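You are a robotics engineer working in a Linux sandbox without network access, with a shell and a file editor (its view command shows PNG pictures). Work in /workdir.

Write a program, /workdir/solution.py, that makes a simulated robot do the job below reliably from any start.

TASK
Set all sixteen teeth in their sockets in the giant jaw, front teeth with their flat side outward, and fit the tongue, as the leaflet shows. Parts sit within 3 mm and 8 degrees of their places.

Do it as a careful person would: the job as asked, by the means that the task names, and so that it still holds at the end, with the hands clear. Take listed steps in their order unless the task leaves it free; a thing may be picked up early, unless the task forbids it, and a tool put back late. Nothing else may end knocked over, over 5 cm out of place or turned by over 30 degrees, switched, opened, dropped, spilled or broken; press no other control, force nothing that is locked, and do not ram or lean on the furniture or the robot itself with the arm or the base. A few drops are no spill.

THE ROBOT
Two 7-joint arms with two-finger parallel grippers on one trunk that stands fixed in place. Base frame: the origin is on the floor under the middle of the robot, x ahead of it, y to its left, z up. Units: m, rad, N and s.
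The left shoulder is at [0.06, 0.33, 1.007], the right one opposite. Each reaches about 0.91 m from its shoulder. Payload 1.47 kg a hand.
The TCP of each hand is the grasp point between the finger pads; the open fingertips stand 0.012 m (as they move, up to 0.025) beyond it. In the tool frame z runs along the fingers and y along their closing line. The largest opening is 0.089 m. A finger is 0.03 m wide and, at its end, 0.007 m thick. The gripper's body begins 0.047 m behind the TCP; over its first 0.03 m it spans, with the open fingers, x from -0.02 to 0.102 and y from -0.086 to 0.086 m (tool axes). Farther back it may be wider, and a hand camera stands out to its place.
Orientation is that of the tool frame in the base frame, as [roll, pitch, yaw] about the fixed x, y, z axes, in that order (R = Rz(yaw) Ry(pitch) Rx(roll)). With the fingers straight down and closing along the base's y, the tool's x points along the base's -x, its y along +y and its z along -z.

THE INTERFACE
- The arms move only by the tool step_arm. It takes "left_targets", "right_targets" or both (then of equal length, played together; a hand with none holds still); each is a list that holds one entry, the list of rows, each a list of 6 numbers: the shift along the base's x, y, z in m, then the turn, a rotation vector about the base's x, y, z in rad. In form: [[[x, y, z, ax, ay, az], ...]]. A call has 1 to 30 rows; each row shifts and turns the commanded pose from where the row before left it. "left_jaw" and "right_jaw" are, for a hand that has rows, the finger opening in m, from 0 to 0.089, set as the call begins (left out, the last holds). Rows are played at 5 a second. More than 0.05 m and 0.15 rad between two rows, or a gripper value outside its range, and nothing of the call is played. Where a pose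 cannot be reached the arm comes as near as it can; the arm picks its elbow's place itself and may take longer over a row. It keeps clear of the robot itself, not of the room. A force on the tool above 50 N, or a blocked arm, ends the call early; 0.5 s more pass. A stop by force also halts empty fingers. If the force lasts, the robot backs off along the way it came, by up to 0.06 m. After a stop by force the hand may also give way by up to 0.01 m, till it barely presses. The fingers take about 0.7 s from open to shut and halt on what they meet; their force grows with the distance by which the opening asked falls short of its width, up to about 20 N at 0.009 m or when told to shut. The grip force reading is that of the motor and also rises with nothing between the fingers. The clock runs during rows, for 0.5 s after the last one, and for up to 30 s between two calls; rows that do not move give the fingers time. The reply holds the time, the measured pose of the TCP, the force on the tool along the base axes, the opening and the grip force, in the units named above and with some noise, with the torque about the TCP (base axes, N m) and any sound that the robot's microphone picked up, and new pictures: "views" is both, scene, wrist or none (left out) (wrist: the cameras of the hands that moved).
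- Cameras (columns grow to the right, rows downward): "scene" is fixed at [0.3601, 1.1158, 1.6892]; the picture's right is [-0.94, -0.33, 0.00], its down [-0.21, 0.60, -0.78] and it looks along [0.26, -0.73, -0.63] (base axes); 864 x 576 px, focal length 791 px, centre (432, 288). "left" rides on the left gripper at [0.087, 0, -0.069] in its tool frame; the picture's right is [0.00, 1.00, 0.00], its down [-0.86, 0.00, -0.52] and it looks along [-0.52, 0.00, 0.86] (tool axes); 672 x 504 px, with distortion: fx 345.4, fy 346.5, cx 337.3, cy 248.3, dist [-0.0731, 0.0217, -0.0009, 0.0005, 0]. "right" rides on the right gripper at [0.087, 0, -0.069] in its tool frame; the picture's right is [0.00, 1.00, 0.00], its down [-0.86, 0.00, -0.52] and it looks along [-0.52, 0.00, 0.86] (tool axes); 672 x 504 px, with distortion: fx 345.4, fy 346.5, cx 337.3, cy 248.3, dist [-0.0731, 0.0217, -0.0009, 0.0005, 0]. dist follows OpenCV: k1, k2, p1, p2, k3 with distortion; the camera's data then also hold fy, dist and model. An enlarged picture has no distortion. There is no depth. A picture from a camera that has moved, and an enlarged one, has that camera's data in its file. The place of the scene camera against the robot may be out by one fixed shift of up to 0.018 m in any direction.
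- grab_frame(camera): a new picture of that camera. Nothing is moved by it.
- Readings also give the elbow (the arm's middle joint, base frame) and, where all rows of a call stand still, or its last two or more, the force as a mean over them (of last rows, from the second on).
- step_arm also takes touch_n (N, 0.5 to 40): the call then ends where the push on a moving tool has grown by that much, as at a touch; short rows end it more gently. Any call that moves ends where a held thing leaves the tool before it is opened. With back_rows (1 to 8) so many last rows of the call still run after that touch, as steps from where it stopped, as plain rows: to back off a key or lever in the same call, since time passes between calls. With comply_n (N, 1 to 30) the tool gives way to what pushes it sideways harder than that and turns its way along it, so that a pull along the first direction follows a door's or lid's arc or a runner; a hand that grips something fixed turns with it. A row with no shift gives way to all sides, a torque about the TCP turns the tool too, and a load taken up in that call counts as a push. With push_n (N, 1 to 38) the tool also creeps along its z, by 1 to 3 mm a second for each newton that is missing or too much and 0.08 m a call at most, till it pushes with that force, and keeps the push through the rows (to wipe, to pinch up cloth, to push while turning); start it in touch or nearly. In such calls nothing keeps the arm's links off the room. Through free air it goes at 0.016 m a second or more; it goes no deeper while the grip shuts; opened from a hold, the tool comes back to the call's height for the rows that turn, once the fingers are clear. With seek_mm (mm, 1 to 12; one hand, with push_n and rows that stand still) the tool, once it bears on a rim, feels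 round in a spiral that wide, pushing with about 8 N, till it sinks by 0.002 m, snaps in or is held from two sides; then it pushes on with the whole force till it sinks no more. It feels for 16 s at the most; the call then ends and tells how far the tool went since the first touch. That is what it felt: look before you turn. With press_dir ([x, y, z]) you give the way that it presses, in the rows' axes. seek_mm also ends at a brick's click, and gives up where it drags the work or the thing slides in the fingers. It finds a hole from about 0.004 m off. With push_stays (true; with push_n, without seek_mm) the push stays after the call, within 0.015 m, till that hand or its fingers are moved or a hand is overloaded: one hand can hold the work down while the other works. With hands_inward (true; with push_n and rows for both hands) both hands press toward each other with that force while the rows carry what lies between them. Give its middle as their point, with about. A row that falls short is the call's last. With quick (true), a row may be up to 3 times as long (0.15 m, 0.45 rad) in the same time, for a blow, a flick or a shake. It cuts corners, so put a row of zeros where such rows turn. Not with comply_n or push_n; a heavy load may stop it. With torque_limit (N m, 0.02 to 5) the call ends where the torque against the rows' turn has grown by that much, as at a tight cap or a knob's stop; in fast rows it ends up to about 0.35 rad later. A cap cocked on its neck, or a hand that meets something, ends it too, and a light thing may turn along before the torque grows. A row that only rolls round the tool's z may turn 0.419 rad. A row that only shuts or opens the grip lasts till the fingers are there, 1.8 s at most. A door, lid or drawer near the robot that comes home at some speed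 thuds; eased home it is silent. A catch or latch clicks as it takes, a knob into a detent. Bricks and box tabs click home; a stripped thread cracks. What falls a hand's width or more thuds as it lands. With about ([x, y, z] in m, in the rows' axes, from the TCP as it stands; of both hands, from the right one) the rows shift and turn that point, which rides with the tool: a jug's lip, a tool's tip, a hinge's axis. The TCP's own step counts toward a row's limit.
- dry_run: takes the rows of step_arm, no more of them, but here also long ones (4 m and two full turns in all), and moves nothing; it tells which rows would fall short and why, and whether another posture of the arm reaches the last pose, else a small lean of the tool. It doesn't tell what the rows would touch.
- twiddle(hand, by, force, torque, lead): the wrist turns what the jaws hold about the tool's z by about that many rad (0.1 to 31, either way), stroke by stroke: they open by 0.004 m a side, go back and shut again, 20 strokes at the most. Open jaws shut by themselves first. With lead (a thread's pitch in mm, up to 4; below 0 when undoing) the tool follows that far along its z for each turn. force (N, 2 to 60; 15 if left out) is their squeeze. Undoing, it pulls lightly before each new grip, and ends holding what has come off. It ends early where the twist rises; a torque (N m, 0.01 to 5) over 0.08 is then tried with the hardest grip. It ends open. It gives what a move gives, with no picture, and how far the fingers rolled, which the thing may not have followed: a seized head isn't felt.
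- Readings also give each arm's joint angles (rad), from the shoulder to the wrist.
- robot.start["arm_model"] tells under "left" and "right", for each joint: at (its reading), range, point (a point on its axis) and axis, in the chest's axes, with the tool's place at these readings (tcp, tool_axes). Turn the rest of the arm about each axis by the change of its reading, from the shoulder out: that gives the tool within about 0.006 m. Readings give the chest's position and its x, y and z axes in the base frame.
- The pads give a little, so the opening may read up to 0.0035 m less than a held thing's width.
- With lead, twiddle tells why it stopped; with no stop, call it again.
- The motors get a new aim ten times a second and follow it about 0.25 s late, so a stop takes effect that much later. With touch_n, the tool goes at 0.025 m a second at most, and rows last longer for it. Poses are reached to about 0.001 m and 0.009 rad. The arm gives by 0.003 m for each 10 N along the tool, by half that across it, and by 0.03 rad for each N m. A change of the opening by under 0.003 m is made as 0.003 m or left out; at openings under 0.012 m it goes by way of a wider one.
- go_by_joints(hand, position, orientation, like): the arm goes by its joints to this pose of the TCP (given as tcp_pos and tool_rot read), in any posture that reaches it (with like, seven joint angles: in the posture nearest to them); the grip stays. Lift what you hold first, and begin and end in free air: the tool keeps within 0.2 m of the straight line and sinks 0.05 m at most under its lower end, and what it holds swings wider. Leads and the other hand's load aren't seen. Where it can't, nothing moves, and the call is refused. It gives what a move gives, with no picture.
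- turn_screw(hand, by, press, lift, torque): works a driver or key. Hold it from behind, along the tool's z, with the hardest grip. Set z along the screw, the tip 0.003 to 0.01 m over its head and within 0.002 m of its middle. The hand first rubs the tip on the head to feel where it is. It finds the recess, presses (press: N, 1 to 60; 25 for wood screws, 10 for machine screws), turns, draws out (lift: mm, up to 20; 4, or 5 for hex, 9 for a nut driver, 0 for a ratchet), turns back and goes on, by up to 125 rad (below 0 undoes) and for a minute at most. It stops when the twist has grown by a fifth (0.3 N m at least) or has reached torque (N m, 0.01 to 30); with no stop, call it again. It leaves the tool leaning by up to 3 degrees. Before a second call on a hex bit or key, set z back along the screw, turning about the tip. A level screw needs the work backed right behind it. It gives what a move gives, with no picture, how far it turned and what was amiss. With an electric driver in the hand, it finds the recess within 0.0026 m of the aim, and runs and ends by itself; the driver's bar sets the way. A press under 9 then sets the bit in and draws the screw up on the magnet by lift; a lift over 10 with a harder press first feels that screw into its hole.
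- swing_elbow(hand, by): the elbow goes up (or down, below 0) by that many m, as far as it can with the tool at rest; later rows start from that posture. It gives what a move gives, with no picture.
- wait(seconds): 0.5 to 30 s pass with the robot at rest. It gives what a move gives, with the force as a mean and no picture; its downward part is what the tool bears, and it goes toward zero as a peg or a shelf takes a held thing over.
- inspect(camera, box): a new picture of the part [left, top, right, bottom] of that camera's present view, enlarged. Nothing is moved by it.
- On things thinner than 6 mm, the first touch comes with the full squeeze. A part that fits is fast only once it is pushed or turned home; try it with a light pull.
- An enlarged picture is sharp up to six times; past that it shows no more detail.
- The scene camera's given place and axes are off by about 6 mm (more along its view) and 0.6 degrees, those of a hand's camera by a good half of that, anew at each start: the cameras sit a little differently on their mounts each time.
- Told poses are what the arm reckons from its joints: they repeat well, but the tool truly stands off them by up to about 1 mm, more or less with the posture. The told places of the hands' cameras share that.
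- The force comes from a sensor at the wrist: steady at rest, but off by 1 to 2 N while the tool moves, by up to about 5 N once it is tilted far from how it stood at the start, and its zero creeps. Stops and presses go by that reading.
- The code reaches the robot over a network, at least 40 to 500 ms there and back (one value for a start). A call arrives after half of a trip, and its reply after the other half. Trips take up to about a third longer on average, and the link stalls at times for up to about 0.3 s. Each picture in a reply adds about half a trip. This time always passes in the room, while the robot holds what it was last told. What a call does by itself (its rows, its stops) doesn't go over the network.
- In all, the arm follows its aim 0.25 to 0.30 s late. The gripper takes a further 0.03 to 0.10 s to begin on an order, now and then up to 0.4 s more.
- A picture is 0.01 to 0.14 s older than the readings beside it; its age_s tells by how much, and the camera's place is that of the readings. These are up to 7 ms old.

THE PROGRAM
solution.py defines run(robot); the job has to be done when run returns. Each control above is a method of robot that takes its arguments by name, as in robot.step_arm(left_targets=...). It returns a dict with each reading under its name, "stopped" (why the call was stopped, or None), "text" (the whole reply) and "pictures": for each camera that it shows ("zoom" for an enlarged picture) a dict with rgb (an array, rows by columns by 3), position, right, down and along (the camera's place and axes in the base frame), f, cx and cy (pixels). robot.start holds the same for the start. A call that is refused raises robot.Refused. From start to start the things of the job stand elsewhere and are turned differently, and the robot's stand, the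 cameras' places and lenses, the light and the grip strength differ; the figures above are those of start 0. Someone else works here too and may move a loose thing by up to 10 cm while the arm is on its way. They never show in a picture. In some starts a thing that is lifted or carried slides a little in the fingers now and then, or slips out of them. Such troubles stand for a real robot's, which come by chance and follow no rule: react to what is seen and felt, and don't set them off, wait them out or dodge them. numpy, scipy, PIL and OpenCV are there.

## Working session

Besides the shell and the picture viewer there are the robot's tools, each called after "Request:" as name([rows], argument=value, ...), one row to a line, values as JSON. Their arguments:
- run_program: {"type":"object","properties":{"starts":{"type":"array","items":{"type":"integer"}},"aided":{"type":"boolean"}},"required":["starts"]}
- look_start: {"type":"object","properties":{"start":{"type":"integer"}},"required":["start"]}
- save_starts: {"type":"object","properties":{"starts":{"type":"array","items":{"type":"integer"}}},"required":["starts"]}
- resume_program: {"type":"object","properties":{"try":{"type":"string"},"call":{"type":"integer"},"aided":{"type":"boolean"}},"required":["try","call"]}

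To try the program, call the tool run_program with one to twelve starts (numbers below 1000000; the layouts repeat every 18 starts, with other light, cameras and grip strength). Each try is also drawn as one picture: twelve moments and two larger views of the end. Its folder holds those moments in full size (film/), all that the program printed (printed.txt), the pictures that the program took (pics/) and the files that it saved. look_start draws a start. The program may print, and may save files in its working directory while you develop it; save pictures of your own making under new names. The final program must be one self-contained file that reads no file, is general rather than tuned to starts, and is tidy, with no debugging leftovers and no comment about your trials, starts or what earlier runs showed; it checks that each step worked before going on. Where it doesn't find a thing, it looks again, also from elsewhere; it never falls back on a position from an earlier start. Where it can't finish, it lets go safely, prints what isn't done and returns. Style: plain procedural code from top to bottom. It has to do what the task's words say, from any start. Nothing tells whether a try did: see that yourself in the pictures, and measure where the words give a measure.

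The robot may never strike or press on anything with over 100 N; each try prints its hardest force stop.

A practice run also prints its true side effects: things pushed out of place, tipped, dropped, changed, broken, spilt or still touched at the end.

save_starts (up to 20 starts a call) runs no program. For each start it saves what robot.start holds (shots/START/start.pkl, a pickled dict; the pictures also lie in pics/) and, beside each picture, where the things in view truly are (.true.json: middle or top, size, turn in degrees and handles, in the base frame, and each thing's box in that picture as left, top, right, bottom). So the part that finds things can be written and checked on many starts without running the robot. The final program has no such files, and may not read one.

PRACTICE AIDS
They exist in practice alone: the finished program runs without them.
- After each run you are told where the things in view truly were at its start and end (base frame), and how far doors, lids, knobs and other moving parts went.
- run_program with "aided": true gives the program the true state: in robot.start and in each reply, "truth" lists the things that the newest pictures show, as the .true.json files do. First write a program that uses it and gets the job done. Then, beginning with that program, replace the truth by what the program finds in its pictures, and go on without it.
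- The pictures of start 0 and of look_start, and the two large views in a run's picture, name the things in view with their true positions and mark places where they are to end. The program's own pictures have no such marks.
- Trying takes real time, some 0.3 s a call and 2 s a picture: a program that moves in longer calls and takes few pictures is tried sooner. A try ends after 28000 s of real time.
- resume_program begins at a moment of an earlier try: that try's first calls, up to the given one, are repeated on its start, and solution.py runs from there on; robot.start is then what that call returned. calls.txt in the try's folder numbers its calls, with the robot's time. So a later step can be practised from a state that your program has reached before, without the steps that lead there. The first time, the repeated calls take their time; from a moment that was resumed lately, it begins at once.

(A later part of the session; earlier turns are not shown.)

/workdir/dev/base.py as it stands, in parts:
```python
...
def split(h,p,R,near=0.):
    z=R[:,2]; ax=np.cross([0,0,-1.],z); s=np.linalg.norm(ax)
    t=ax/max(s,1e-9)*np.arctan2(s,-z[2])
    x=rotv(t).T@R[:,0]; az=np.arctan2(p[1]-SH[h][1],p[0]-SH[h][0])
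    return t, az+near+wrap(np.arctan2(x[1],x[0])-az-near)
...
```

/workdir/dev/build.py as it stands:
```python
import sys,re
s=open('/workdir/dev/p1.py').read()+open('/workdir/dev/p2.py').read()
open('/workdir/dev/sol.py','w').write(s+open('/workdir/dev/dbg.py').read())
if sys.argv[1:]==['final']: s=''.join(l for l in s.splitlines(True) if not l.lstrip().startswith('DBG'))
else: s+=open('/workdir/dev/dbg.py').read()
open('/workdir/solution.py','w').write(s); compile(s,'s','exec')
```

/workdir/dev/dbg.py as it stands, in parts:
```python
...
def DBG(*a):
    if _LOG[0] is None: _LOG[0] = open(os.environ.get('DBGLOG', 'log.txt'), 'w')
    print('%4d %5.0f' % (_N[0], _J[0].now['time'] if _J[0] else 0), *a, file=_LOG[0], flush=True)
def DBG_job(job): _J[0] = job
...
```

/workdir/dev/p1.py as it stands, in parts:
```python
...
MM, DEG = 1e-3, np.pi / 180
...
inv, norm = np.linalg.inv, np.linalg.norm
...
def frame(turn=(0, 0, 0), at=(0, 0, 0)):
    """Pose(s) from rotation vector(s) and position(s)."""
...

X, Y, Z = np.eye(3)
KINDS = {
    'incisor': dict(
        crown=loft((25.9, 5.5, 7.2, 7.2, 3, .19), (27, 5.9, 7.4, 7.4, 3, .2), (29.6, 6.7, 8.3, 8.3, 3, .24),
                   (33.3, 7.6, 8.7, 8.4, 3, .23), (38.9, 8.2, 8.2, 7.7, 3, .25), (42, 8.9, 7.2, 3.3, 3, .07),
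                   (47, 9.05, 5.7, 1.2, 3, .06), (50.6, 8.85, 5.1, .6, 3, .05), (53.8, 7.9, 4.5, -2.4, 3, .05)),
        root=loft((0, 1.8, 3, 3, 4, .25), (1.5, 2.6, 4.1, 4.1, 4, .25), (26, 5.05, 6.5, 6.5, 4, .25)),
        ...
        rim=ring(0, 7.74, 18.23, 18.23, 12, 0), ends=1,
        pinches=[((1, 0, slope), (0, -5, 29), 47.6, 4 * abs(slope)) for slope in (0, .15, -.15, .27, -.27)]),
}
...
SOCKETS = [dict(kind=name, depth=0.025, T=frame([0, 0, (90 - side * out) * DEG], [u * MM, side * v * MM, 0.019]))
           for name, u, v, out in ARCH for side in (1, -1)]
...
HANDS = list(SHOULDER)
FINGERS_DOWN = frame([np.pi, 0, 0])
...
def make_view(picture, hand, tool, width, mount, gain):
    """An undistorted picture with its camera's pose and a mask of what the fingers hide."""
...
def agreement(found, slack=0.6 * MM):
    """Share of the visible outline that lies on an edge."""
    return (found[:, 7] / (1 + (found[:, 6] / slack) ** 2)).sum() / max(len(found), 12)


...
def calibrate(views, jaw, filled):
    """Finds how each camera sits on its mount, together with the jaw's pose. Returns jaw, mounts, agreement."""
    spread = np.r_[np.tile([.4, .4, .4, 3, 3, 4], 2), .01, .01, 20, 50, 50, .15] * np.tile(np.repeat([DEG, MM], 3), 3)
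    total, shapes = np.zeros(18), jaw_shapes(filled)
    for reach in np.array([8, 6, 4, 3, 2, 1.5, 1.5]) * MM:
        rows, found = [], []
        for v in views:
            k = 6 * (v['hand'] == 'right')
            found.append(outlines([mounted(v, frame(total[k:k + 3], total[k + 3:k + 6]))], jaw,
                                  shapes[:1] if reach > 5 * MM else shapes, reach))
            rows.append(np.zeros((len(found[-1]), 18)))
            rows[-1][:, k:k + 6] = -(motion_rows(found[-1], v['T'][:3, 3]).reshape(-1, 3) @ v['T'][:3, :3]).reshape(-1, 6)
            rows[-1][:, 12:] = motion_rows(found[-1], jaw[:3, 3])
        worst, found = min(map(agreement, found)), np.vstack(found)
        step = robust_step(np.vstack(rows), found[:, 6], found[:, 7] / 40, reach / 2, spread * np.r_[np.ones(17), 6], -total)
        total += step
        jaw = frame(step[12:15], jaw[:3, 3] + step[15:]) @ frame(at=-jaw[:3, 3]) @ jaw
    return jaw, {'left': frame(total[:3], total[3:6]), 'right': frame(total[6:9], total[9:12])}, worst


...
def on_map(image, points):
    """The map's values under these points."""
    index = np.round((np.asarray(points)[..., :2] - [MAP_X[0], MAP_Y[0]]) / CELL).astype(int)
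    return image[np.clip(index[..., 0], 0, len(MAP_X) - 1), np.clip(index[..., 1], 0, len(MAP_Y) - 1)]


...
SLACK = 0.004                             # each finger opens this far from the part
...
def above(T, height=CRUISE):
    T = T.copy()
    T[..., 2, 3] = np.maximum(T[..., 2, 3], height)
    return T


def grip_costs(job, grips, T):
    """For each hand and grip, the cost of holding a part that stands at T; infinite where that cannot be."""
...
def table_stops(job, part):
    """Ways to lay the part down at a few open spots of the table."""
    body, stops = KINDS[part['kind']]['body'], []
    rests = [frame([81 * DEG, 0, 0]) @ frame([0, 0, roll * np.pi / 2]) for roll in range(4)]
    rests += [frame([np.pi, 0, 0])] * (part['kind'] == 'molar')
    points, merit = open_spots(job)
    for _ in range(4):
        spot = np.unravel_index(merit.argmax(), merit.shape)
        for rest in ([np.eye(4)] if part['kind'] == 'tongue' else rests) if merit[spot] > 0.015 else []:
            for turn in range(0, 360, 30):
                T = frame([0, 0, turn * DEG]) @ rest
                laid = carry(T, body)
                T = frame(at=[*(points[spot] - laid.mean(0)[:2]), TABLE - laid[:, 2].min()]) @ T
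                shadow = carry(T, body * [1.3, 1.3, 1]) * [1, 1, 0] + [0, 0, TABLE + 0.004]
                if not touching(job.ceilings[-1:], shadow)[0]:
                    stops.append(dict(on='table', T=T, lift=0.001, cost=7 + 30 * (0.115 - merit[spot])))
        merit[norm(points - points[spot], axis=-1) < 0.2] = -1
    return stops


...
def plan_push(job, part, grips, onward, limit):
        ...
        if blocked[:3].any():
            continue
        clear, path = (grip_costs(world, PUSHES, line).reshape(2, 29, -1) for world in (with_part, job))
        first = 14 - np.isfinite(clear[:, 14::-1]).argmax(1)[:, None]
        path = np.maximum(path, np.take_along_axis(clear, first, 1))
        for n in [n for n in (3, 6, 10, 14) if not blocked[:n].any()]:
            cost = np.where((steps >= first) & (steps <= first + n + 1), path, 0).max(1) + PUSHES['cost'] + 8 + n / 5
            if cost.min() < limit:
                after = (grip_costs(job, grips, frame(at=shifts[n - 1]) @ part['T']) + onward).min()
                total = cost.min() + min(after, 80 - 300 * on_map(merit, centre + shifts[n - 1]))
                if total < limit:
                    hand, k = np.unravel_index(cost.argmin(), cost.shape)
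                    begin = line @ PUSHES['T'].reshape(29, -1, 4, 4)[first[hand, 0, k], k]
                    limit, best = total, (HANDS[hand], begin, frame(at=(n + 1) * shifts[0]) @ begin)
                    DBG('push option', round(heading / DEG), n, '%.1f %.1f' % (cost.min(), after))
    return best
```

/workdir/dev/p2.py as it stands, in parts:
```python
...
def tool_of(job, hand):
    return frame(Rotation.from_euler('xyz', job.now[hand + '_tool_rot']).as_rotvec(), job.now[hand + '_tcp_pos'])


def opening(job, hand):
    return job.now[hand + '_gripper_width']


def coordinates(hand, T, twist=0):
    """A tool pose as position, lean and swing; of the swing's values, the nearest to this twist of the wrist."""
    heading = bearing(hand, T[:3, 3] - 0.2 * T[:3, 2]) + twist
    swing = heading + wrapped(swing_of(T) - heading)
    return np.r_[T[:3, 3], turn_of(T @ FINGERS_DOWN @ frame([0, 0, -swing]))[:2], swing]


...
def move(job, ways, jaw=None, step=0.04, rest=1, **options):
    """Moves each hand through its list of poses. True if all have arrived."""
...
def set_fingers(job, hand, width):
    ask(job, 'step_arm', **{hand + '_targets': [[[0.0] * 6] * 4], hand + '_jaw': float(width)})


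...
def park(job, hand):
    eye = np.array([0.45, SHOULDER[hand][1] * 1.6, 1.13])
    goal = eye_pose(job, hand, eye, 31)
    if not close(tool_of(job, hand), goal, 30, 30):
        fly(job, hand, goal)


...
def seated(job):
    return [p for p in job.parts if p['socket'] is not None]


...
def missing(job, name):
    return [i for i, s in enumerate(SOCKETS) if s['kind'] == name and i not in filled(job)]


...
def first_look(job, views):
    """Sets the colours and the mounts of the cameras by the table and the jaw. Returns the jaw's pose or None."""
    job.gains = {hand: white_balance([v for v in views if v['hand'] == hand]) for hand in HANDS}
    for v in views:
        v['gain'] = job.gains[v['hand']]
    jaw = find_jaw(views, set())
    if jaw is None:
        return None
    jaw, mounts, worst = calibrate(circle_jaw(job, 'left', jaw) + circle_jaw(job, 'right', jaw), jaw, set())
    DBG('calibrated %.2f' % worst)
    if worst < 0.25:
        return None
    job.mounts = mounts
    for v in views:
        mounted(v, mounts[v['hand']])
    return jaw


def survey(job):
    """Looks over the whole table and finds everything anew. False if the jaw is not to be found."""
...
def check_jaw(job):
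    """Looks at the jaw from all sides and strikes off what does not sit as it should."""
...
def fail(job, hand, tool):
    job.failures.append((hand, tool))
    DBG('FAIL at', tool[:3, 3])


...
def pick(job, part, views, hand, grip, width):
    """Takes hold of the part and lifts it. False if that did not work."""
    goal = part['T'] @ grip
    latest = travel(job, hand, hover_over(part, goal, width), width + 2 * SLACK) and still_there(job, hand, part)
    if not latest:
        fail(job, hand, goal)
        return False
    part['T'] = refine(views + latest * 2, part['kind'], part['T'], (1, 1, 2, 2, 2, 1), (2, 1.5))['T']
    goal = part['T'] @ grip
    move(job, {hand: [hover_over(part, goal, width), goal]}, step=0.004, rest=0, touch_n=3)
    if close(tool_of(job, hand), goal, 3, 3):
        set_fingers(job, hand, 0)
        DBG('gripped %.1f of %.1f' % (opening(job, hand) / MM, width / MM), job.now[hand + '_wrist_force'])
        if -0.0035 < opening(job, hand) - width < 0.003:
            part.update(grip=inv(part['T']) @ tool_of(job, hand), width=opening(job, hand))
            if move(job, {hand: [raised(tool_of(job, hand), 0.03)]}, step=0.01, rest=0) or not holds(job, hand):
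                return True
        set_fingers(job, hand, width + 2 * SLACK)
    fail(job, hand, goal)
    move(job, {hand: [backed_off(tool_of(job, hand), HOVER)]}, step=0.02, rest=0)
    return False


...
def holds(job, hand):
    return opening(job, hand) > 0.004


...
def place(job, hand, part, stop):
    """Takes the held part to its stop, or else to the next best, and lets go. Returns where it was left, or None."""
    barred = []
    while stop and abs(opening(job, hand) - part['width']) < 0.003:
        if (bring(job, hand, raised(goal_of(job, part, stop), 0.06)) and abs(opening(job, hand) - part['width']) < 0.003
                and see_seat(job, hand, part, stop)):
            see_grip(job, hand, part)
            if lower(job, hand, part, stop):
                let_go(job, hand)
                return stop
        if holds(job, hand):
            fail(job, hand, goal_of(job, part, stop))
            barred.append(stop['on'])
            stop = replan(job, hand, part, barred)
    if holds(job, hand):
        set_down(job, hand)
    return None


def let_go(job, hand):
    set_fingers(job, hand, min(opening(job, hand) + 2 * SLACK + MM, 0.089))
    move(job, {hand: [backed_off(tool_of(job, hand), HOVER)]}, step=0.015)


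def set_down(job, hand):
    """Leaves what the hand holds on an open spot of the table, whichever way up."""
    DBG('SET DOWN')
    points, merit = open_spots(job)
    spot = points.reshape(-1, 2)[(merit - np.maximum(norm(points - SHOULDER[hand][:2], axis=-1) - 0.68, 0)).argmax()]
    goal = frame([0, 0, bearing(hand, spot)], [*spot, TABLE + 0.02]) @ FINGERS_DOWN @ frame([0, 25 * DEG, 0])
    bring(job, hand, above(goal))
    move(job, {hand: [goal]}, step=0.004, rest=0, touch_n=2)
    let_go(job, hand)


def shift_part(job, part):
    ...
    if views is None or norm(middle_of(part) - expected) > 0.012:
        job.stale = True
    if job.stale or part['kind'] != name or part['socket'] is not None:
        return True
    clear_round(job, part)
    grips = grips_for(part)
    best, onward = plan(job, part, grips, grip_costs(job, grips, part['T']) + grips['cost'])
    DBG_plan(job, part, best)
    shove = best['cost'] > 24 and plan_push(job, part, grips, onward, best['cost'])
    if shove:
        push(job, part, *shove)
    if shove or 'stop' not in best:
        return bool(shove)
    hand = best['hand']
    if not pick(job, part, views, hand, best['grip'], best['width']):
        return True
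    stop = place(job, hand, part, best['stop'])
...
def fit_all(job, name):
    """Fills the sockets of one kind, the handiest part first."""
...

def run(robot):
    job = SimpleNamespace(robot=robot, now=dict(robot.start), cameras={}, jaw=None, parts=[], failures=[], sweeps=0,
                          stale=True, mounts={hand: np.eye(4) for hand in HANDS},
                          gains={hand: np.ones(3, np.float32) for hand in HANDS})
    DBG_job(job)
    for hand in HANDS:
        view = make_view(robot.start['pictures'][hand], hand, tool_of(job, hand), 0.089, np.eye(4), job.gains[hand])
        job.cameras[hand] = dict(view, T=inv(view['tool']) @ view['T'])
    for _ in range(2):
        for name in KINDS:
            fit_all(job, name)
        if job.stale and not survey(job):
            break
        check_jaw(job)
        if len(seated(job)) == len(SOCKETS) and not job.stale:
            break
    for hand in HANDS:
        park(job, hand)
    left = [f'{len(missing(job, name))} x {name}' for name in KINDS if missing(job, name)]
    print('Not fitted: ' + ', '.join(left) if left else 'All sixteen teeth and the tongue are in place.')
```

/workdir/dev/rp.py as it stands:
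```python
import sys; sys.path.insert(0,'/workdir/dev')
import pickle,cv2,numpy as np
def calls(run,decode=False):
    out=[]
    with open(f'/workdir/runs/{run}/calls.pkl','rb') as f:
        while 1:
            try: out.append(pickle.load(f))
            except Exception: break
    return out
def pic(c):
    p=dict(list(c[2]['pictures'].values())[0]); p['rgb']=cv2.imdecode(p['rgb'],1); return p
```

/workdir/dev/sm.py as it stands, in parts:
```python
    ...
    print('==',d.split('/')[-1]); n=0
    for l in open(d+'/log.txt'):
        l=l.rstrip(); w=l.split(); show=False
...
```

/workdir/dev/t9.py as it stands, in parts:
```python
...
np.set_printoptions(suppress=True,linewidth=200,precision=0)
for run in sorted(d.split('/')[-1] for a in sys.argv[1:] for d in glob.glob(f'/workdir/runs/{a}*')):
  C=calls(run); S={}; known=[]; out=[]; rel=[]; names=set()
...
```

View /workdir/v/a.png

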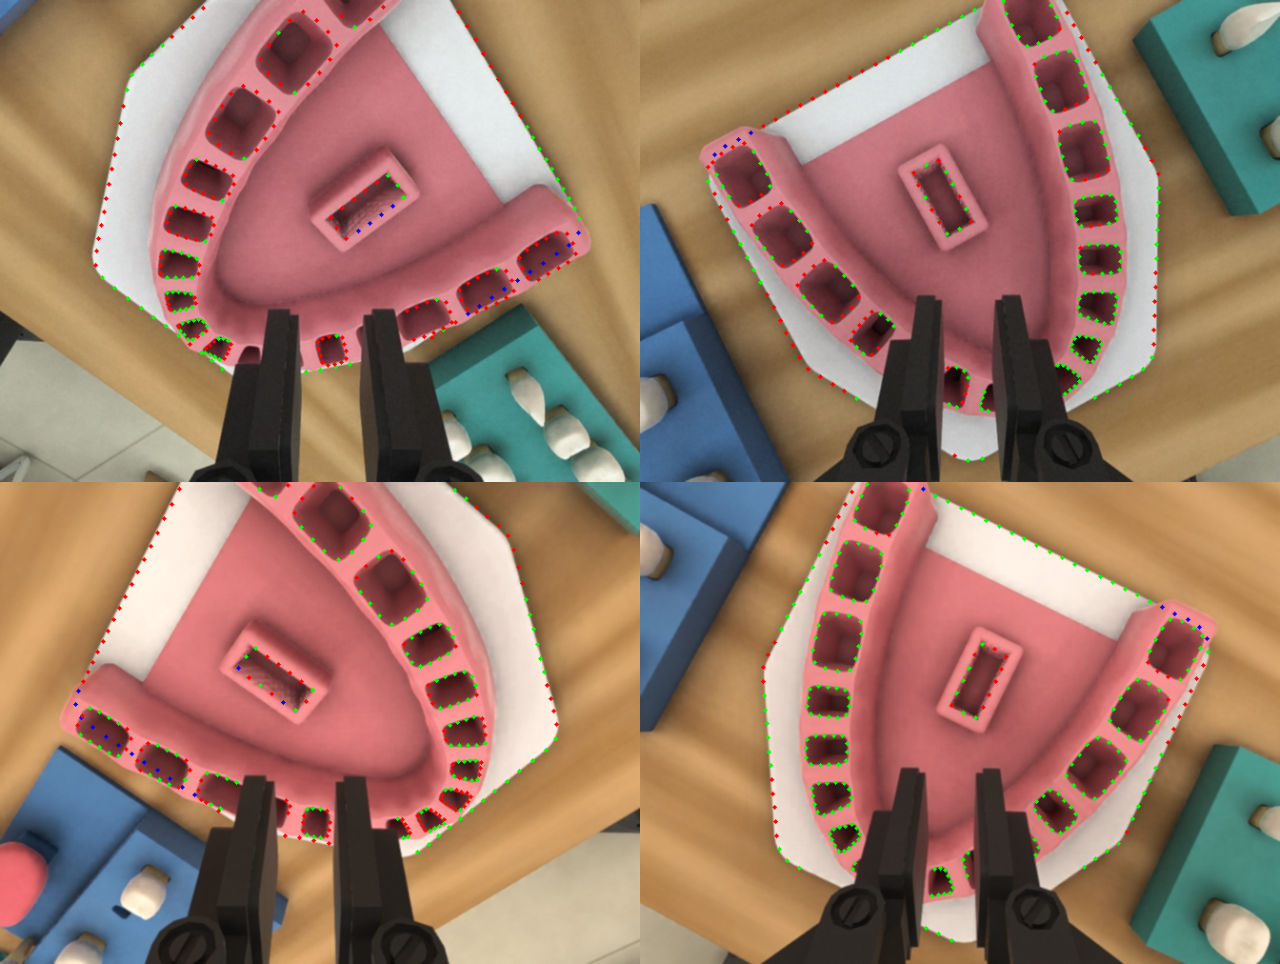

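```bash
cd /workdir/dev; python - <<'E'
def sub(f,*pairs):
    s=open(f).read()
    for a,b in zip(pairs[::2],pairs[1::2]):
        assert s.count(a)==1,(s.count(a),a); s=s.replace(a,b)
    open(f,'w').write(s)
sub('p1.py',
"worst, found = min(map(agreement, found)), np.vstack(found)","worst, found = min(agreement(f, 1.2 * MM) for f in found), np.vstack(found)",
"for slope in (0, .15, -.15, .27, -.27)]),","for slope in SLOPES]),",
"X, Y, Z = np.eye(3)\n","X, Y, Z = np.eye(3)\nSLOPES = (0, .15, -.15, .27, -.27, .55, -.55)\n",
"pinches=[((1, 0, slope), (0, -5, 29), 47.6, 4 * abs(slope))","pinches=[((1, 0, slope), (0, -5, 29), 47.2 - 10 * slope ** 2, 4 * abs(slope))",
"""    rests += [frame([np.pi, 0, 0])] * (part['kind'] == 'molar')
""","""    rests += {'molar': [frame([np.pi, 0, 0])], 'tongue': [np.eye(4)]}.get(part['kind'], [])
""",
"for rest in ([np.eye(4)] if part['kind'] == 'tongue' else rests) if merit[spot] > 0.015 else []:","for rest in rests if merit[spot] > 0.015 else []:",
"""                after = (grip_costs(job, grips, frame(at=shifts[n - 1]) @ part['T']) + onward).min()
                total = cost.min() + min(after, 80 - 300 * on_map(merit, centre + shifts[n - 1]))
""","""                after = (grip_costs(job, grips, frame(at=shifts[n - 1]) @ part['T']) + onward).min()
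                gain = on_map(merit, centre + shifts[n - 1]) - on_map(merit, centre)
                total = cost.min() + min(after, 120 - 300 * gain if gain > 0 else np.inf)
""")
sub('p2.py',
"if worst < 0.25:","if worst < 0.3:",
"shove = best['cost'] > 24 and","shove = best['cost'] > 40 and",
"""            part.update(grip=inv(part['T']) @ tool_of(job, hand), width=opening(job, hand))
""","""            part.update(grip=inv(part['T']) @ tool_of(job, hand), width=opening(job, hand))
            job.carrying = hand
""",
"""        set_fingers(job, hand, width + 2 * SLACK)
    fail(job, hand, goal)
""","""        set_fingers(job, hand, width + 2 * SLACK)
        job.carrying = None
    fail(job, hand, goal)
""",
"""    if holds(job, hand):
        set_down(job, hand)
    return None
""","""    set_down(job)
    return None
""",
"""    set_fingers(job, hand, min(opening(job, hand) + 2 * SLACK + MM, 0.089))
""","""    set_fingers(job, hand, min(opening(job, hand) + 2 * SLACK + MM, 0.089))
    job.carrying = None
""",
'''def set_down(job, hand):
    """Leaves what the hand holds on an open spot of the table, whichever way up."""
    DBG('SET DOWN')
''','''def set_down(job):
    """Leaves what is still held on an open spot of the table, whichever way up."""
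    hand, job.carrying = job.carrying, None
    if hand is None or not holds(job, hand):
        return
    DBG('SET DOWN')
''')
s=open('p2.py').read(); s=s[:s.index('def run(robot):')]+'''def assemble(job):
    """Fits the parts in the leaflet's order and checks them. True if all sit as they should."""
    for name in KINDS:
        fit_all(job, name)
    if job.stale and not survey(job):
        return False
    check_jaw(job)
    return len(seated(job)) == len(SOCKETS) and not job.stale


def run(robot):
    job = SimpleNamespace(robot=robot, now=dict(robot.start), cameras={}, jaw=None, parts=[], failures=[], sweeps=0,
                          stale=True, carrying=None, mounts={hand: np.eye(4) for hand in HANDS},
                          gains={hand: np.ones(3, np.float32) for hand in HANDS})
    DBG_job(job)
    for hand in HANDS:
        view = make_view(robot.start['pictures'][hand], hand, tool_of(job, hand), 0.089, np.eye(4), job.gains[hand])
        job.cameras[hand] = dict(view, T=inv(view['tool']) @ view['T'])
    for _ in range(3):
        try:
            if assemble(job):
                break
        except (robot.Refused, ValueError, IndexError, cv2.error) as trouble:
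            print('A step went wrong:', trouble)
            DBG('TROUBLE', __import__('traceback').format_exc())
            set_down(job)
            job.stale = True
    for hand in HANDS:
        park(job, hand)
    left = [f'{len(missing(job, name))} x {name}' for name in KINDS if missing(job, name)]
    print('Not fitted: ' + ', '.join(left) if left else 'All sixteen teeth and the tongue are in place.')
'''
open('p2.py','w').write(s)
open('sub.py','w').write('''def sub(f,*pairs):
    s=open(f).read()
    for a,b in zip(pairs[::2],pairs[1::2]):
        assert s.count(a)==1,(s.count(a),a); s=s.replace(a,b)
    open(f,'w').write(s)
''')
sub('build.py',"else: s+=open('/workdir/dev/dbg.py').read()","else: s+=''.join(open('/workdir/dev/'+f).read() for f in ['dbg.py']+sys.argv[1:])")
E
cat > inj_drop.py <<'E'


# ---- test: deliberate drops along the carry path
_bring = bring; _R = [None]; _drops = {}
def bring(job, hand, goal):
    if _R[0] is None: _R[0] = np.random.default_rng(int(job.robot.start['pictures']['left']['rgb'].sum()) % 100000)
    r = _R[0]; w = opening(job, hand); tongue = w > 0.04
    n = _drops.get(tongue, 0)
    if (n < 1 and tongue) or (not tongue and n < 5 and r.random() < 0.3):
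        _drops[tongue] = n + 1
        a, b = coordinates(hand, above(tool_of(job, hand))), coordinates(hand, above(goal)); f = r.random(); c = a + (b - a) * f
        T = frame(c[3:] * [1, 1, 0], c[:3]) @ frame(c[3:] * [0, 0, 1]) @ FINGERS_DOWN
        move(job, {hand: [above(tool_of(job, hand)), T]})
        DBG('DROP at', T[:3, 3] * 1e3, 'w %.0f' % (w * 1e3))
        set_fingers(job, hand, w + 0.006); set_fingers(job, hand, 0)
        return False
    return _bring(job, hand, goal)
E
python build.py inj_drop.py; python t7.py 019_start36 019_start37 019_start39 019_start40 019_start45 019_start47 2>&1 | cut -c1-200 | head -30
```

```text
80 inc l tilt0 down[ 0.  0. 10.]: 5s [-0.  0. -0.] t1
103 inc r tilt0 down[-4.  0.  9.]: 8s [-0.  0. -0.] t0
126 inc l tilt0 down[-6.  0.  8.]: 5s [-0. -1. -0.] t1
148 inc l tilt0 down[ 0. -0. 10.]: 5s [ 0. -1. -0.] t1
171 can r tilt0 down[-5. -0.  9.]: 6s [ 1.  1. -1.] t2
194 can l tilt0 down[-0. -0. 10.]: 5s [ 0. -0. -1.] t1
216 pre l tilt0 down[ 0. -0. 10.]: 5s [0. 0. 0.] t2
240 pre l tilt0 down[-3. -0. 10.]: 5s [ 0. -1. -0.] t2
262 pre l tilt0 down[-0.  0. 10.]: 6s [ 1. -1. -0.] t1
285 pre r tilt0 down[-6.  0.  8.]: 9s [ 0.  1. -1.] t3
309 mol l tilt0 down[-1.  0. 10.]: 6s [ 0.  1. -0.] t2
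333 mol l tilt0 down[-5. -0.  9.]: 7s [-1. -1. -0.] t1
355 mol l tilt0 down[-3.  0. 10.]: 7s [ 1.  0. -0.] t2
378 mol r tilt0 down[-6.  0.  8.]: 8s [ 0.  1. -0.] t2
400 mol r tilt0 down[-3.  0. 10.]: 4s [ 8. 98. 62.] t0
422 mol l tilt0 down[-5. -0.  9.]: 7s [ 68.  61. 126.] t0
771 mol l tilt0 down[-3. -2.  9.]: 7s [145. -75. 106.] t0

82 inc l tilt0 down[-1. -0. 10.]: 7s [-1.  2. -0.] t2
104 inc l tilt0 down[-0. -0. 10.]: 7s [-0. -1. -0.] t2
126 inc l tilt0 down[-0. -0. 10.]: 5s [ 1. -1. -0.] t1
148 inc l tilt0 down[-4. -0.  9.]: 8s [ 0.  0. -0.] t0
172 can l tilt0 down[-5.  0.  9.]: 6s [ 0.  1. -0.] t2
194 can l tilt0 down[-3. -0. 10.]: 5s [-0.  0. -1.] t1
216 pre l tilt0 down[-0. -0. 10.]: 5s [1. 0. 0.] t0
238 pre l tilt0 down[-0.  0. 10.]: 5s [-0. -0.  0.] t1
260 pre l tilt0 down[-1.  0. 10.]: 7s [-0.  0.  0.] t1
448 pre r tilt79 down[ 7. -0.  8.]: 8s [-0. -1.  0.] t0
470 pre l tilt0 down[-2.  0. 10.]: 7s [1. 1. 0.] t1
```

Request:
run_program(starts=[54,48,49,50,51,52], aided=true)

```text
start 54: the program ran to its end; ended at 2992 s after 2443 calls; force stops 0; side effects: tj incisor3 on the floor; picture: runs/020_start54/film.png
truly, at the start (base frame, m): giant jaw middle [0.725, 0.124, 0.762], turned -93.0 degrees; incisor tooth middle [0.644, 0.413, 0.772], turned -90.0 degrees; incisor tooth middle [0.704, 0.358, 0.772], turned -90.0 degrees; incisor tooth middle [0.691, -0.164, 0.772], turned -85.0 degrees; incisor tooth middle [0.654, -0.187, 0.767], turned 103.0 degrees; canine tooth middle [0.704, 0.468, 0.774], turned -90.0 degrees; canine tooth middle [0.697, -0.219, 0.774], turned -85.0 degrees; premolar tooth middle [0.644, 0.357, 0.77], turned -90.0 degrees; premolar tooth middle [0.704, 0.303, 0.77], turned -90.0 degrees;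 premolar tooth middle [0.681, -0.055, 0.77], turned -85.0 degrees; premolar tooth middle [0.746, -0.104, 0.77], turned -85.0 degrees; molar tooth middle [0.644, 0.467, 0.769], turned -90.0 degrees; molar tooth middle [0.885, 0.499, 0.764], turned -21.0 degrees; molar tooth middle [0.704, 0.413, 0.769], turned -90.0 degrees; molar tooth middle [0.686, -0.11, 0.769], turned -85.0 degrees; molar tooth middle [0.751, -0.159, 0.769], turned -85.0 degrees
truly, at the end (base frame, m): giant jaw middle [0.725, 0.124, 0.762], turned -93.0 degrees; incisor tooth middle [0.651, 0.102, 0.786], turned -56.0 degrees; incisor tooth middle [0.644, 0.119, 0.786], turned -78.0 degrees; incisor tooth middle [0.424, -0.294, 0.006], turned 111.0 degrees; incisor tooth middle [0.645, 0.136, 0.786], turned -107.0 degrees; canine tooth middle [0.665, 0.087, 0.789], turned -41.0 degrees; canine tooth middle [0.669, 0.167, 0.789], turned -145.0 degrees; premolar tooth middle [0.688, 0.178, 0.784], turned -155.0 degrees; premolar tooth middle [0.71, 0.187, 0.784], turned 18.0 degrees; premolar tooth middle [0.684, 0.074, 0.784], turned -30.0 degrees; premolar tooth middle [0.705, 0.063, 0.784], turned -23.0 degrees; molar tooth middle [0.739, 0.194, 0.783], turned -169.0 degrees; molar tooth middle [0.879, 0.601, 0.752], turned -14.0 degrees; molar tooth middle [0.733, 0.053, 0.783], turned 163.0 degrees; molar tooth middle [0.774, 0.2, 0.783], turned 5.0 degrees; molar tooth middle [0.767, 0.044, 0.783], turned 170.0 degrees
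Not fitted: 1 x incisor, 1 x molar, 1 x tongue

start 48: the program ran to its end; ended at 2327 s after 1224 calls; force stops 0; side effects: none; picture: runs/020_start48/film.png
truly, at the start (base frame, m): giant jaw middle [0.74, 0.13, 0.762], turned -90.0 degrees; incisor tooth middle [0.815, 0.484, 0.767], turned -175.0 degrees; incisor tooth middle [0.704, 0.358, 0.772], turned -90.0 degrees; incisor tooth middle [0.66, -0.173, 0.772], turned -90.0 degrees; incisor tooth middle [0.622, -0.044, 0.767], turned -4.0 degrees; canine tooth middle [0.704, 0.468, 0.774], turned -90.0 degrees; canine tooth middle [0.66, -0.228, 0.774], turned -90.0 degrees; premolar tooth middle [0.644, 0.357, 0.77], turned -90.0 degrees; premolar tooth middle [0.704, 0.303, 0.77], turned -90.0 degrees; premolar tooth middle [0.685, -0.01, 0.765], turned -87.0 degrees; premolar tooth middle [0.769, -0.07, 0.748], turned -55.0 degrees; molar tooth middle [0.644, 0.468, 0.769], turned -90.0 degrees; molar tooth middle [0.644, 0.303, 0.769], turned -90.0 degrees; molar tooth middle [0.704, 0.413, 0.769], turned -90.0 degrees; molar tooth middle [0.66, -0.118, 0.769], turned -90.0 degrees; molar tooth middle [0.72, -0.173, 0.769], turned -90.0 degrees
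truly, at the end (base frame, m): giant jaw middle [0.74, 0.13, 0.762], turned -90.0 degrees; incisor tooth middle [0.667, 0.156, 0.786], turned -127.0 degrees; incisor tooth middle [0.667, 0.104, 0.786], turned -53.0 degrees; incisor tooth middle [0.66, 0.139, 0.786], turned -104.0 degrees; incisor tooth middle [0.659, 0.121, 0.786], turned -76.0 degrees; canine tooth middle [0.682, 0.09, 0.789], turned -38.0 degrees; canine tooth middle [0.682, 0.17, 0.789], turned -140.0 degrees; premolar tooth middle [0.701, 0.078, 0.784], turned 151.0 degrees; premolar tooth middle [0.701, 0.183, 0.784], turned 28.0 degrees; premolar tooth middle [0.723, 0.191, 0.784], turned -159.0 degrees; premolar tooth middle [0.723, 0.068, 0.784], turned 159.0 degrees; molar tooth middle [0.751, 0.2, 0.783], turned -166.0 degrees; molar tooth middle [0.786, 0.208, 0.783], turned 8.0 degrees; molar tooth middle [0.82, 0.21, 0.783], turned -178.0 degrees; molar tooth middle [0.751, 0.059, 0.783], turned -14.0 degrees; molar tooth middle [0.821, 0.049, 0.783], turned 178.0 degrees
All sixteen teeth and the tongue are in place.

start 49: the program ran to its end; ended at 2577 s after 2038 calls; force stops 0; side effects: tj incisor3 on the floor; picture: runs/020_start49/film.png
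truly, at the start (base frame, m): giant jaw middle [0.74, 0.13, 0.762], turned -90.0 degrees; incisor tooth middle [0.644, 0.413, 0.772], turned -90.0 degrees; incisor tooth middle [0.759, 0.474, 0.772], turned -99.0 degrees; incisor tooth middle [0.758, -0.046, 0.767], turned 177.0 degrees; incisor tooth middle [0.623, -0.016, 0.767], turned 171.0 degrees; canine tooth middle [0.704, 0.468, 0.774], turned -90.0 degrees; canine tooth middle [0.66, -0.207, 0.774], turned -90.0 degrees; premolar tooth middle [0.644, 0.357, 0.77], turned -90.0 degrees; premolar tooth middle [0.704, 0.303, 0.77], turned -90.0 degrees; premolar tooth middle [0.597, -0.075, 0.748], turned -3.0 degrees; premolar tooth middle [0.72, -0.098, 0.77], turned -90.0 degrees; molar tooth middle [0.644, 0.468, 0.769], turned -90.0 degrees; molar tooth middle [0.644, 0.303, 0.769], turned -90.0 degrees; molar tooth middle [0.704, 0.413, 0.769], turned -90.0 degrees; molar tooth middle [0.66, -0.098, 0.769], turned -90.0 degrees; molar tooth middle [0.72, -0.153, 0.769], turned -90.0 degrees
truly, at the end (base frame, m): giant jaw middle [0.74, 0.13, 0.762], turned -90.0 degrees; incisor tooth middle [0.66, 0.139, 0.786], turned -104.0 degrees; incisor tooth middle [0.66, 0.121, 0.786], turned -76.0 degrees; incisor tooth middle [0.239, -0.128, 0.006], turned -25.0 degrees; incisor tooth middle [0.667, 0.155, 0.786], turned -127.0 degrees; canine tooth middle [0.681, 0.17, 0.789], turned -142.0 degrees; canine tooth middle [0.682, 0.089, 0.789], turned -38.0 degrees; premolar tooth middle [0.706, 0.115, 0.766], turned 131.0 degrees; premolar tooth middle [0.702, 0.182, 0.784], turned 28.0 degrees; premolar tooth middle [0.723, 0.068, 0.784], turned 159.0 degrees; premolar tooth middle [0.701, 0.077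, 0.784], turned 152.0 degrees; molar tooth middle [0.752, 0.2, 0.783], turned -166.0 degrees; molar tooth middle [0.751, 0.059, 0.783], turned -14.0 degrees; molar tooth middle [0.786, 0.207, 0.783], turned -172.0 degrees; molar tooth middle [0.786, 0.052, 0.783], turned -8.0 degrees; molar tooth middle [0.821, 0.21, 0.783], turned 2.0 degrees
Not fitted: 1 x incisor, 1 x premolar

start 50: the program ran to its end; ended at 4271 s after 2667 calls; force stops 0; side effects: none; picture: runs/020_start50/film.png
truly, at the start (base frame, m): giant jaw middle [0.703, 0.021, 0.762], turned -89.0 degrees; incisor tooth middle [0.757, 0.373, 0.772], turned -179.0 degrees; incisor tooth middle [0.69, 0.251, 0.772], turned -93.0 degrees; incisor tooth middle [0.757, -0.204, 0.767], turned 96.0 degrees; incisor tooth middle [0.72, -0.142, 0.772], turned -90.0 degrees; canine tooth middle [0.816, 0.359, 0.769], turned -175.0 degrees; canine tooth middle [0.66, -0.307, 0.774], turned -90.0 degrees; premolar tooth middle [0.63, 0.254, 0.77], turned -93.0 degrees; premolar tooth middle [0.687, 0.196, 0.77], turned -93.0 degrees; premolar tooth middle [0.66, -0.143, 0.77], turned -90.0 degrees; premolar tooth middle [0.72, -0.198, 0.77], turned -90.0 degrees; molar tooth middle [0.635, 0.364, 0.769], turned -93.0 degrees; molar tooth middle [0.627, 0.199, 0.769], turned -93.0 degrees; molar tooth middle [0.692, 0.306, 0.769], turned -93.0 degrees; molar tooth middle [0.66, -0.197, 0.769], turned -90.0 degrees; molar tooth middle [0.72, -0.252, 0.769], turned -90.0 degrees
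truly, at the end (base frame, m): giant jaw middle [0.703, 0.021, 0.762], turned -89.0 degrees; incisor tooth middle [0.63, 0.045, 0.786], turned -125.0 degrees; incisor tooth middle [0.622, 0.01, 0.786], turned -74.0 degrees; incisor tooth middle [0.621, 0.028, 0.786], turned -103.0 degrees; incisor tooth middle [0.678, -0.104, 0.746], turned -67.0 degrees; canine tooth middle [0.644, 0.06, 0.788], turned -141.0 degrees; canine tooth middle [0.646, -0.021, 0.789], turned -36.0 degrees; premolar tooth middle [0.663, 0.072, 0.784], turned 29.0 degrees; premolar tooth middle [0.684, 0.082, 0.784], turned 22.0 degrees; premolar tooth middle [0.666, -0.033, 0.784], turned 154.0 degrees; premolar tooth middle [0.687, -0.042, 0.784], turned 161.0 degrees; molar tooth middle [0.747, 0.1, 0.783], turned -171.0 degrees; molar tooth middle [0.713, 0.092, 0.783], turned 15.0 degrees; molar tooth middle [0.785, -0.058, 0.783], turned -1.0 degrees; molar tooth middle [0.781, 0.103, 0.783], turned -176.0 degrees; molar tooth middle [0.715, -0.05, 0.783], turned 167.0 degrees
Not fitted: 1 x incisor

start 51: the program ran to its end; ended at 1808 s after 1225 calls; force stops 0; side effects: none; picture: runs/020_start51/film.png
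truly, at the start (base frame, m): giant jaw middle [0.74, 0.03, 0.762], turned -90.0 degrees; incisor tooth middle [0.649, 0.307, 0.772], turned -88.0 degrees; incisor tooth middle [0.711, 0.254, 0.772], turned -88.0 degrees; incisor tooth middle [0.623, -0.11, 0.767], turned -148.0 degrees; incisor tooth middle [0.72, -0.142, 0.772], turned -90.0 degrees; canine tooth middle [0.78, 0.384, 0.774], turned -73.0 degrees; canine tooth middle [0.66, -0.307, 0.774], turned -90.0 degrees; premolar tooth middle [0.651, 0.252, 0.77], turned -88.0 degrees; premolar tooth middle [0.713, 0.199, 0.77], turned -88.0 degrees; premolar tooth middle [0.668, -0.107, 0.765], turned 82.0 degrees; premolar tooth middle [0.76, -0.201, 0.765], turned 88.0 degrees; molar tooth middle [0.648, 0.362, 0.769], turned -88.0 degrees; molar tooth middle [0.653, 0.197, 0.769], turned -88.0 degrees; molar tooth middle [0.709, 0.309, 0.769], turned -88.0 degrees; molar tooth middle [0.66, -0.197, 0.769], turned -90.0 degrees; molar tooth middle [0.72, -0.252, 0.769], turned -90.0 degrees
truly, at the end (base frame, m): giant jaw middle [0.74, 0.03, 0.762], turned -90.0 degrees; incisor tooth middle [0.659, 0.021, 0.786], turned -76.0 degrees; incisor tooth middle [0.667, 0.004, 0.786], turned -53.0 degrees; incisor tooth middle [0.659, 0.039, 0.786], turned -104.0 degrees; incisor tooth middle [0.668, 0.055, 0.786], turned -127.0 degrees; canine tooth middle [0.682, -0.01, 0.789], turned -38.0 degrees; canine tooth middle [0.682, 0.07, 0.789], turned -141.0 degrees; premolar tooth middle [0.702, 0.083, 0.784], turned 28.0 degrees; premolar tooth middle [0.723, 0.092, 0.784], turned 20.0 degrees; premolar tooth middle [0.701, -0.023, 0.784], turned -28.0 degrees; premolar tooth middle [0.723, -0.032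, 0.784], turned -21.0 degrees; molar tooth middle [-0.058, -0.227, 0.059], turned 52.0 degrees; molar tooth middle [0.751, 0.1, 0.783], turned 14.0 degrees; molar tooth middle [0.786, 0.107, 0.783], turned 8.0 degrees; molar tooth middle [0.751, -0.041, 0.783], turned 166.0 degrees; molar tooth middle [0.785, -0.047, 0.783], turned 172.0 degrees
Not fitted: 1 x molar, 1 x tongue

start 52: the program ran to its end; ended at 1951 s after 1212 calls; force stops 0; side effects: none; picture: runs/020_start52/film.png
truly, at the start (base frame, m): giant jaw middle [0.74, 0.08, 0.762], turned -90.0 degrees; incisor tooth middle [0.794, 0.417, 0.772], turned 142.0 degrees; incisor tooth middle [0.704, 0.308, 0.772], turned -90.0 degrees; incisor tooth middle [0.632, -0.202, 0.772], turned -92.0 degrees; incisor tooth middle [0.697, -0.095, 0.772], turned -92.0 degrees; canine tooth middle [0.704, 0.418, 0.774], turned -90.0 degrees; canine tooth middle [0.63, -0.257, 0.774], turned -92.0 degrees; premolar tooth middle [0.644, 0.307, 0.77], turned -90.0 degrees; premolar tooth middle [0.704, 0.253, 0.77], turned -90.0 degrees; premolar tooth middle [0.637, -0.092, 0.77], turned -92.0 degrees; premolar tooth middle [0.694, -0.15, 0.77], turned -92.0 degrees; molar tooth middle [0.644, 0.418, 0.769], turned -90.0 degrees; molar tooth middle [0.644, 0.253, 0.769], turned -90.0 degrees; molar tooth middle [0.704, 0.363, 0.769], turned -90.0 degrees; molar tooth middle [0.635, -0.147, 0.769], turned -92.0 degrees; molar tooth middle [0.692, -0.204, 0.769], turned -92.0 degrees
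truly, at the end (base frame, m): giant jaw middle [0.74, 0.08, 0.762], turned -90.0 degrees; incisor tooth middle [0.659, 0.089, 0.786], turned -104.0 degrees; incisor tooth middle [0.667, 0.054, 0.786], turned -50.0 degrees; incisor tooth middle [0.667, 0.106, 0.786], turned -127.0 degrees; incisor tooth middle [0.659, 0.071, 0.786], turned -76.0 degrees; canine tooth middle [0.682, 0.04, 0.789], turned -39.0 degrees; canine tooth middle [0.682, 0.12, 0.789], turned -142.0 degrees; premolar tooth middle [0.723, 0.142, 0.784], turned 20.0 degrees; premolar tooth middle [0.723, 0.018, 0.784], turned -20.0 degrees; premolar tooth middle [0.702, 0.132, 0.784], turned 28.0 degrees; premolar tooth middle [0.701, 0.027, 0.784], turned 152.0 degrees; molar tooth middle [0.786, 0.158, 0.783], turned -172.0 degrees; molar tooth middle [0.751, 0.15, 0.783], turned 14.0 degrees; molar tooth middle [0.82, 0.16, 0.783], turned -178.0 degrees; molar tooth middle [0.751, 0.009, 0.783], turned -14.0 degrees; molar tooth middle [0.821, 0.0, 0.783], turned 178.0 degrees
All sixteen teeth and the tongue are in place.
```

```bash
cd /workdir/dev; cat > dr.py <<'E'
# for each drop: where the part landed (truth), and the following plan lines
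import sys,re,glob
from rp import *
np.set_printoptions(suppress=True,precision=0)
for d in sorted(sum((glob.glob(f'/workdir/runs/{a}*') for a in sys.argv[1:]),[])):
    run=d.split('/')[-1]; L=open(d+'/log.txt').read().splitlines(); print('==',run); last=''
    for i,l in enumerate(L):
        w=l.split()
        if len(w)<3: continue
        if w[2]=='PLAN': last=w[3][:3]
        if w[2]=='DROP' or (w[2]=='LOST' and ' DROP ' not in L[i-1]):
            s=''
            for m in L[i+1:i+12]:
                if ' look ' in m and ' tilt ' in m and not re.search(r'\] tilt [0-5] ',m): s=re.sub(r' +',' ',m[16:].split('moved')[0]); break
            print(w[0],w[2],last,re.sub(r' +',' ',' '.join(w[4:])),'->',s)
E
python dr.py 020
```

```text
== 020_start48
156 DROP inc [685.3 210.3 890. ] w 17 -> inc [597.7 258.4 7.6] tilt 84 yaw 81 sc 1.01/0.87 
376 DROP pre [672.3 278.6 890. ] w 25 -> pre [627.2 234.8 13. ] tilt 79 yaw 143 sc 0.89/0.73 
449 DROP pre [690.8 28. 890. ] w 25 -> pre [702.7 4.4 12.7] tilt 81 yaw 60 sc 0.97/0.82 
572 DROP pre [702.7 152.5 890. ] w 25 -> pre [703.5 118.7 30.8] tilt 80 yaw 56 sc 0.97/0.81 
850 DROP pre [750.3 -8.9 890. ] w 25 -> pre [ 874.7 -151.1 13.3] tilt 80 yaw 71 sc 0.73/0.61 
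935 DROP pre [639.1 130.4 890. ] w 51 -> pre [557.9 50.9 10.8] tilt 80 yaw -120 sc 0.97/0.80 
== 020_start49
82 DROP inc [626.5 -1.7 890. ] w 17 -> inc [621.3 41.4 8.7] tilt 80 yaw -10 sc 1.04/0.88 
171 DROP inc [730.4 13. 890. ] w 17 -> inc [621.4 41.2 8.2] tilt 83 yaw -10 sc 0.96/0.81 
244 DROP inc [728.7 366.5 890. ] w 17 -> inc [672.4 340.2 32.2] tilt 83 yaw -118 sc 1.02/0.88 
523 DROP inc [599.8 50.5 890. ] w 17 -> inc [594.5 -1.1 8.4] tilt 82 yaw 70 sc 0.95/0.79 
612 DROP inc [623.2 37.8 890. ] w 17 -> inc [672.4 340.1 32.2] tilt 83 yaw -118 sc 1.07/0.92 
1272 DROP ton [776.9 375.7 890. ] w 47 -> pre [716.5 105.2 29.1] tilt 79 yaw -130 sc 0.82/0.66 
== 020_start50
75 DROP inc [680.3 221.3 890. ] w 17 -> 
125 DROP inc [666.3 -65.9 890. ] w 18 -> 
308 DROP can [741.2 230. 890. ] w 22 -> can [737.8 271. 16.6] tilt 79 yaw 101 sc 0.92/0.76 
764 DROP mol [704.2 -76.6 890. ] w 29 -> inc [667.2 215.4 30.9] tilt 83 yaw 8 sc 0.98/0.83 
846 DROP mol [696.3 249.2 890. ] w 29 -> inc [667.4 215.3 30.9] tilt 83 yaw 8 sc 0.94/0.80 
1198 DROP ton [747.4 120.8 890. ] w 47 -> inc [666.6 215.5 30.9] tilt 83 yaw 8 sc 1.03/0.88 
== 020_start51
322 DROP mol [696.8 231.8 890. ] w 29 -> mol [657.4 254.5 40.8] tilt 78 yaw -110 sc 0.79/0.69 
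493 DROP mol [648. 247.4 890. ] w 29 -> 
607 DROP ton [774.1 92.6 890. ] w 47 -> 
== 020_start52
74 DROP inc [646.2 -3. 890. ] w 18 -> inc [686.1 -31.8 7.7] tilt 84 yaw -100 sc 1.00/0.85 
279 LOST inc  -> inc [ 600.7 -394.1 7.4] tilt 83 yaw 114 sc 0.88/0.73 
528 DROP can [691.4 194.3 890. ] w 22 -> can [690.3 208. 10.4] tilt 82 yaw 92 sc 0.86/0.71 
594 DROP can [606.2 171.1 890. ] w 59 -> can [570.6 126.4 12.5] tilt 83 yaw 19 sc 0.97/0.82 
820 DROP mol [729.8 204.6 890. ] w 29 -> inc [585.1 -7.6 8.2] tilt 82 yaw 178 sc 0.78/0.65 
953 DROP mol [730.3 299.6 890. ] w 29 -> mol [581.1 211.9 16.9] tilt 76 yaw -137 sc 0.71/0.59 
== 020_start54
75 DROP inc [641.9 199.4 890. ] w 17 -> inc [584.2 210.4 6.4] tilt 83 yaw 38 sc 0.96/0.81 
140 DROP inc [644.6 115.5 890. ] w 17 -> inc [584. 210.4 7.3] tilt 83 yaw 37 sc 0.99/0.84 
219 DROP inc [637.2 87.9 890. ] w 18 -> inc [556.6 98.4 10.3] tilt 83 yaw -11 sc 0.82/0.69 
355 DROP inc [693.4 300.8 890. ] w 17 -> inc [ 580.1 -151.7 9.8] tilt 81 yaw 61 sc 0.94/0.78 
436 DROP inc [601.1 20.2 890. ] w 18 -> inc [689.2 362.4 32.9] tilt 81 yaw -33 sc 1.05/0.88 
962 LOST mol  -> mol [879.7 560.1 15.3] tilt 72 yaw 98 sc 0.73/0.67 
1185 DROP ton [762.9 248.7 890. ] w 47 -> inc [535.2 -27.3 8.3] tilt 81 yaw -75 sc 1.02/0.88 
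```

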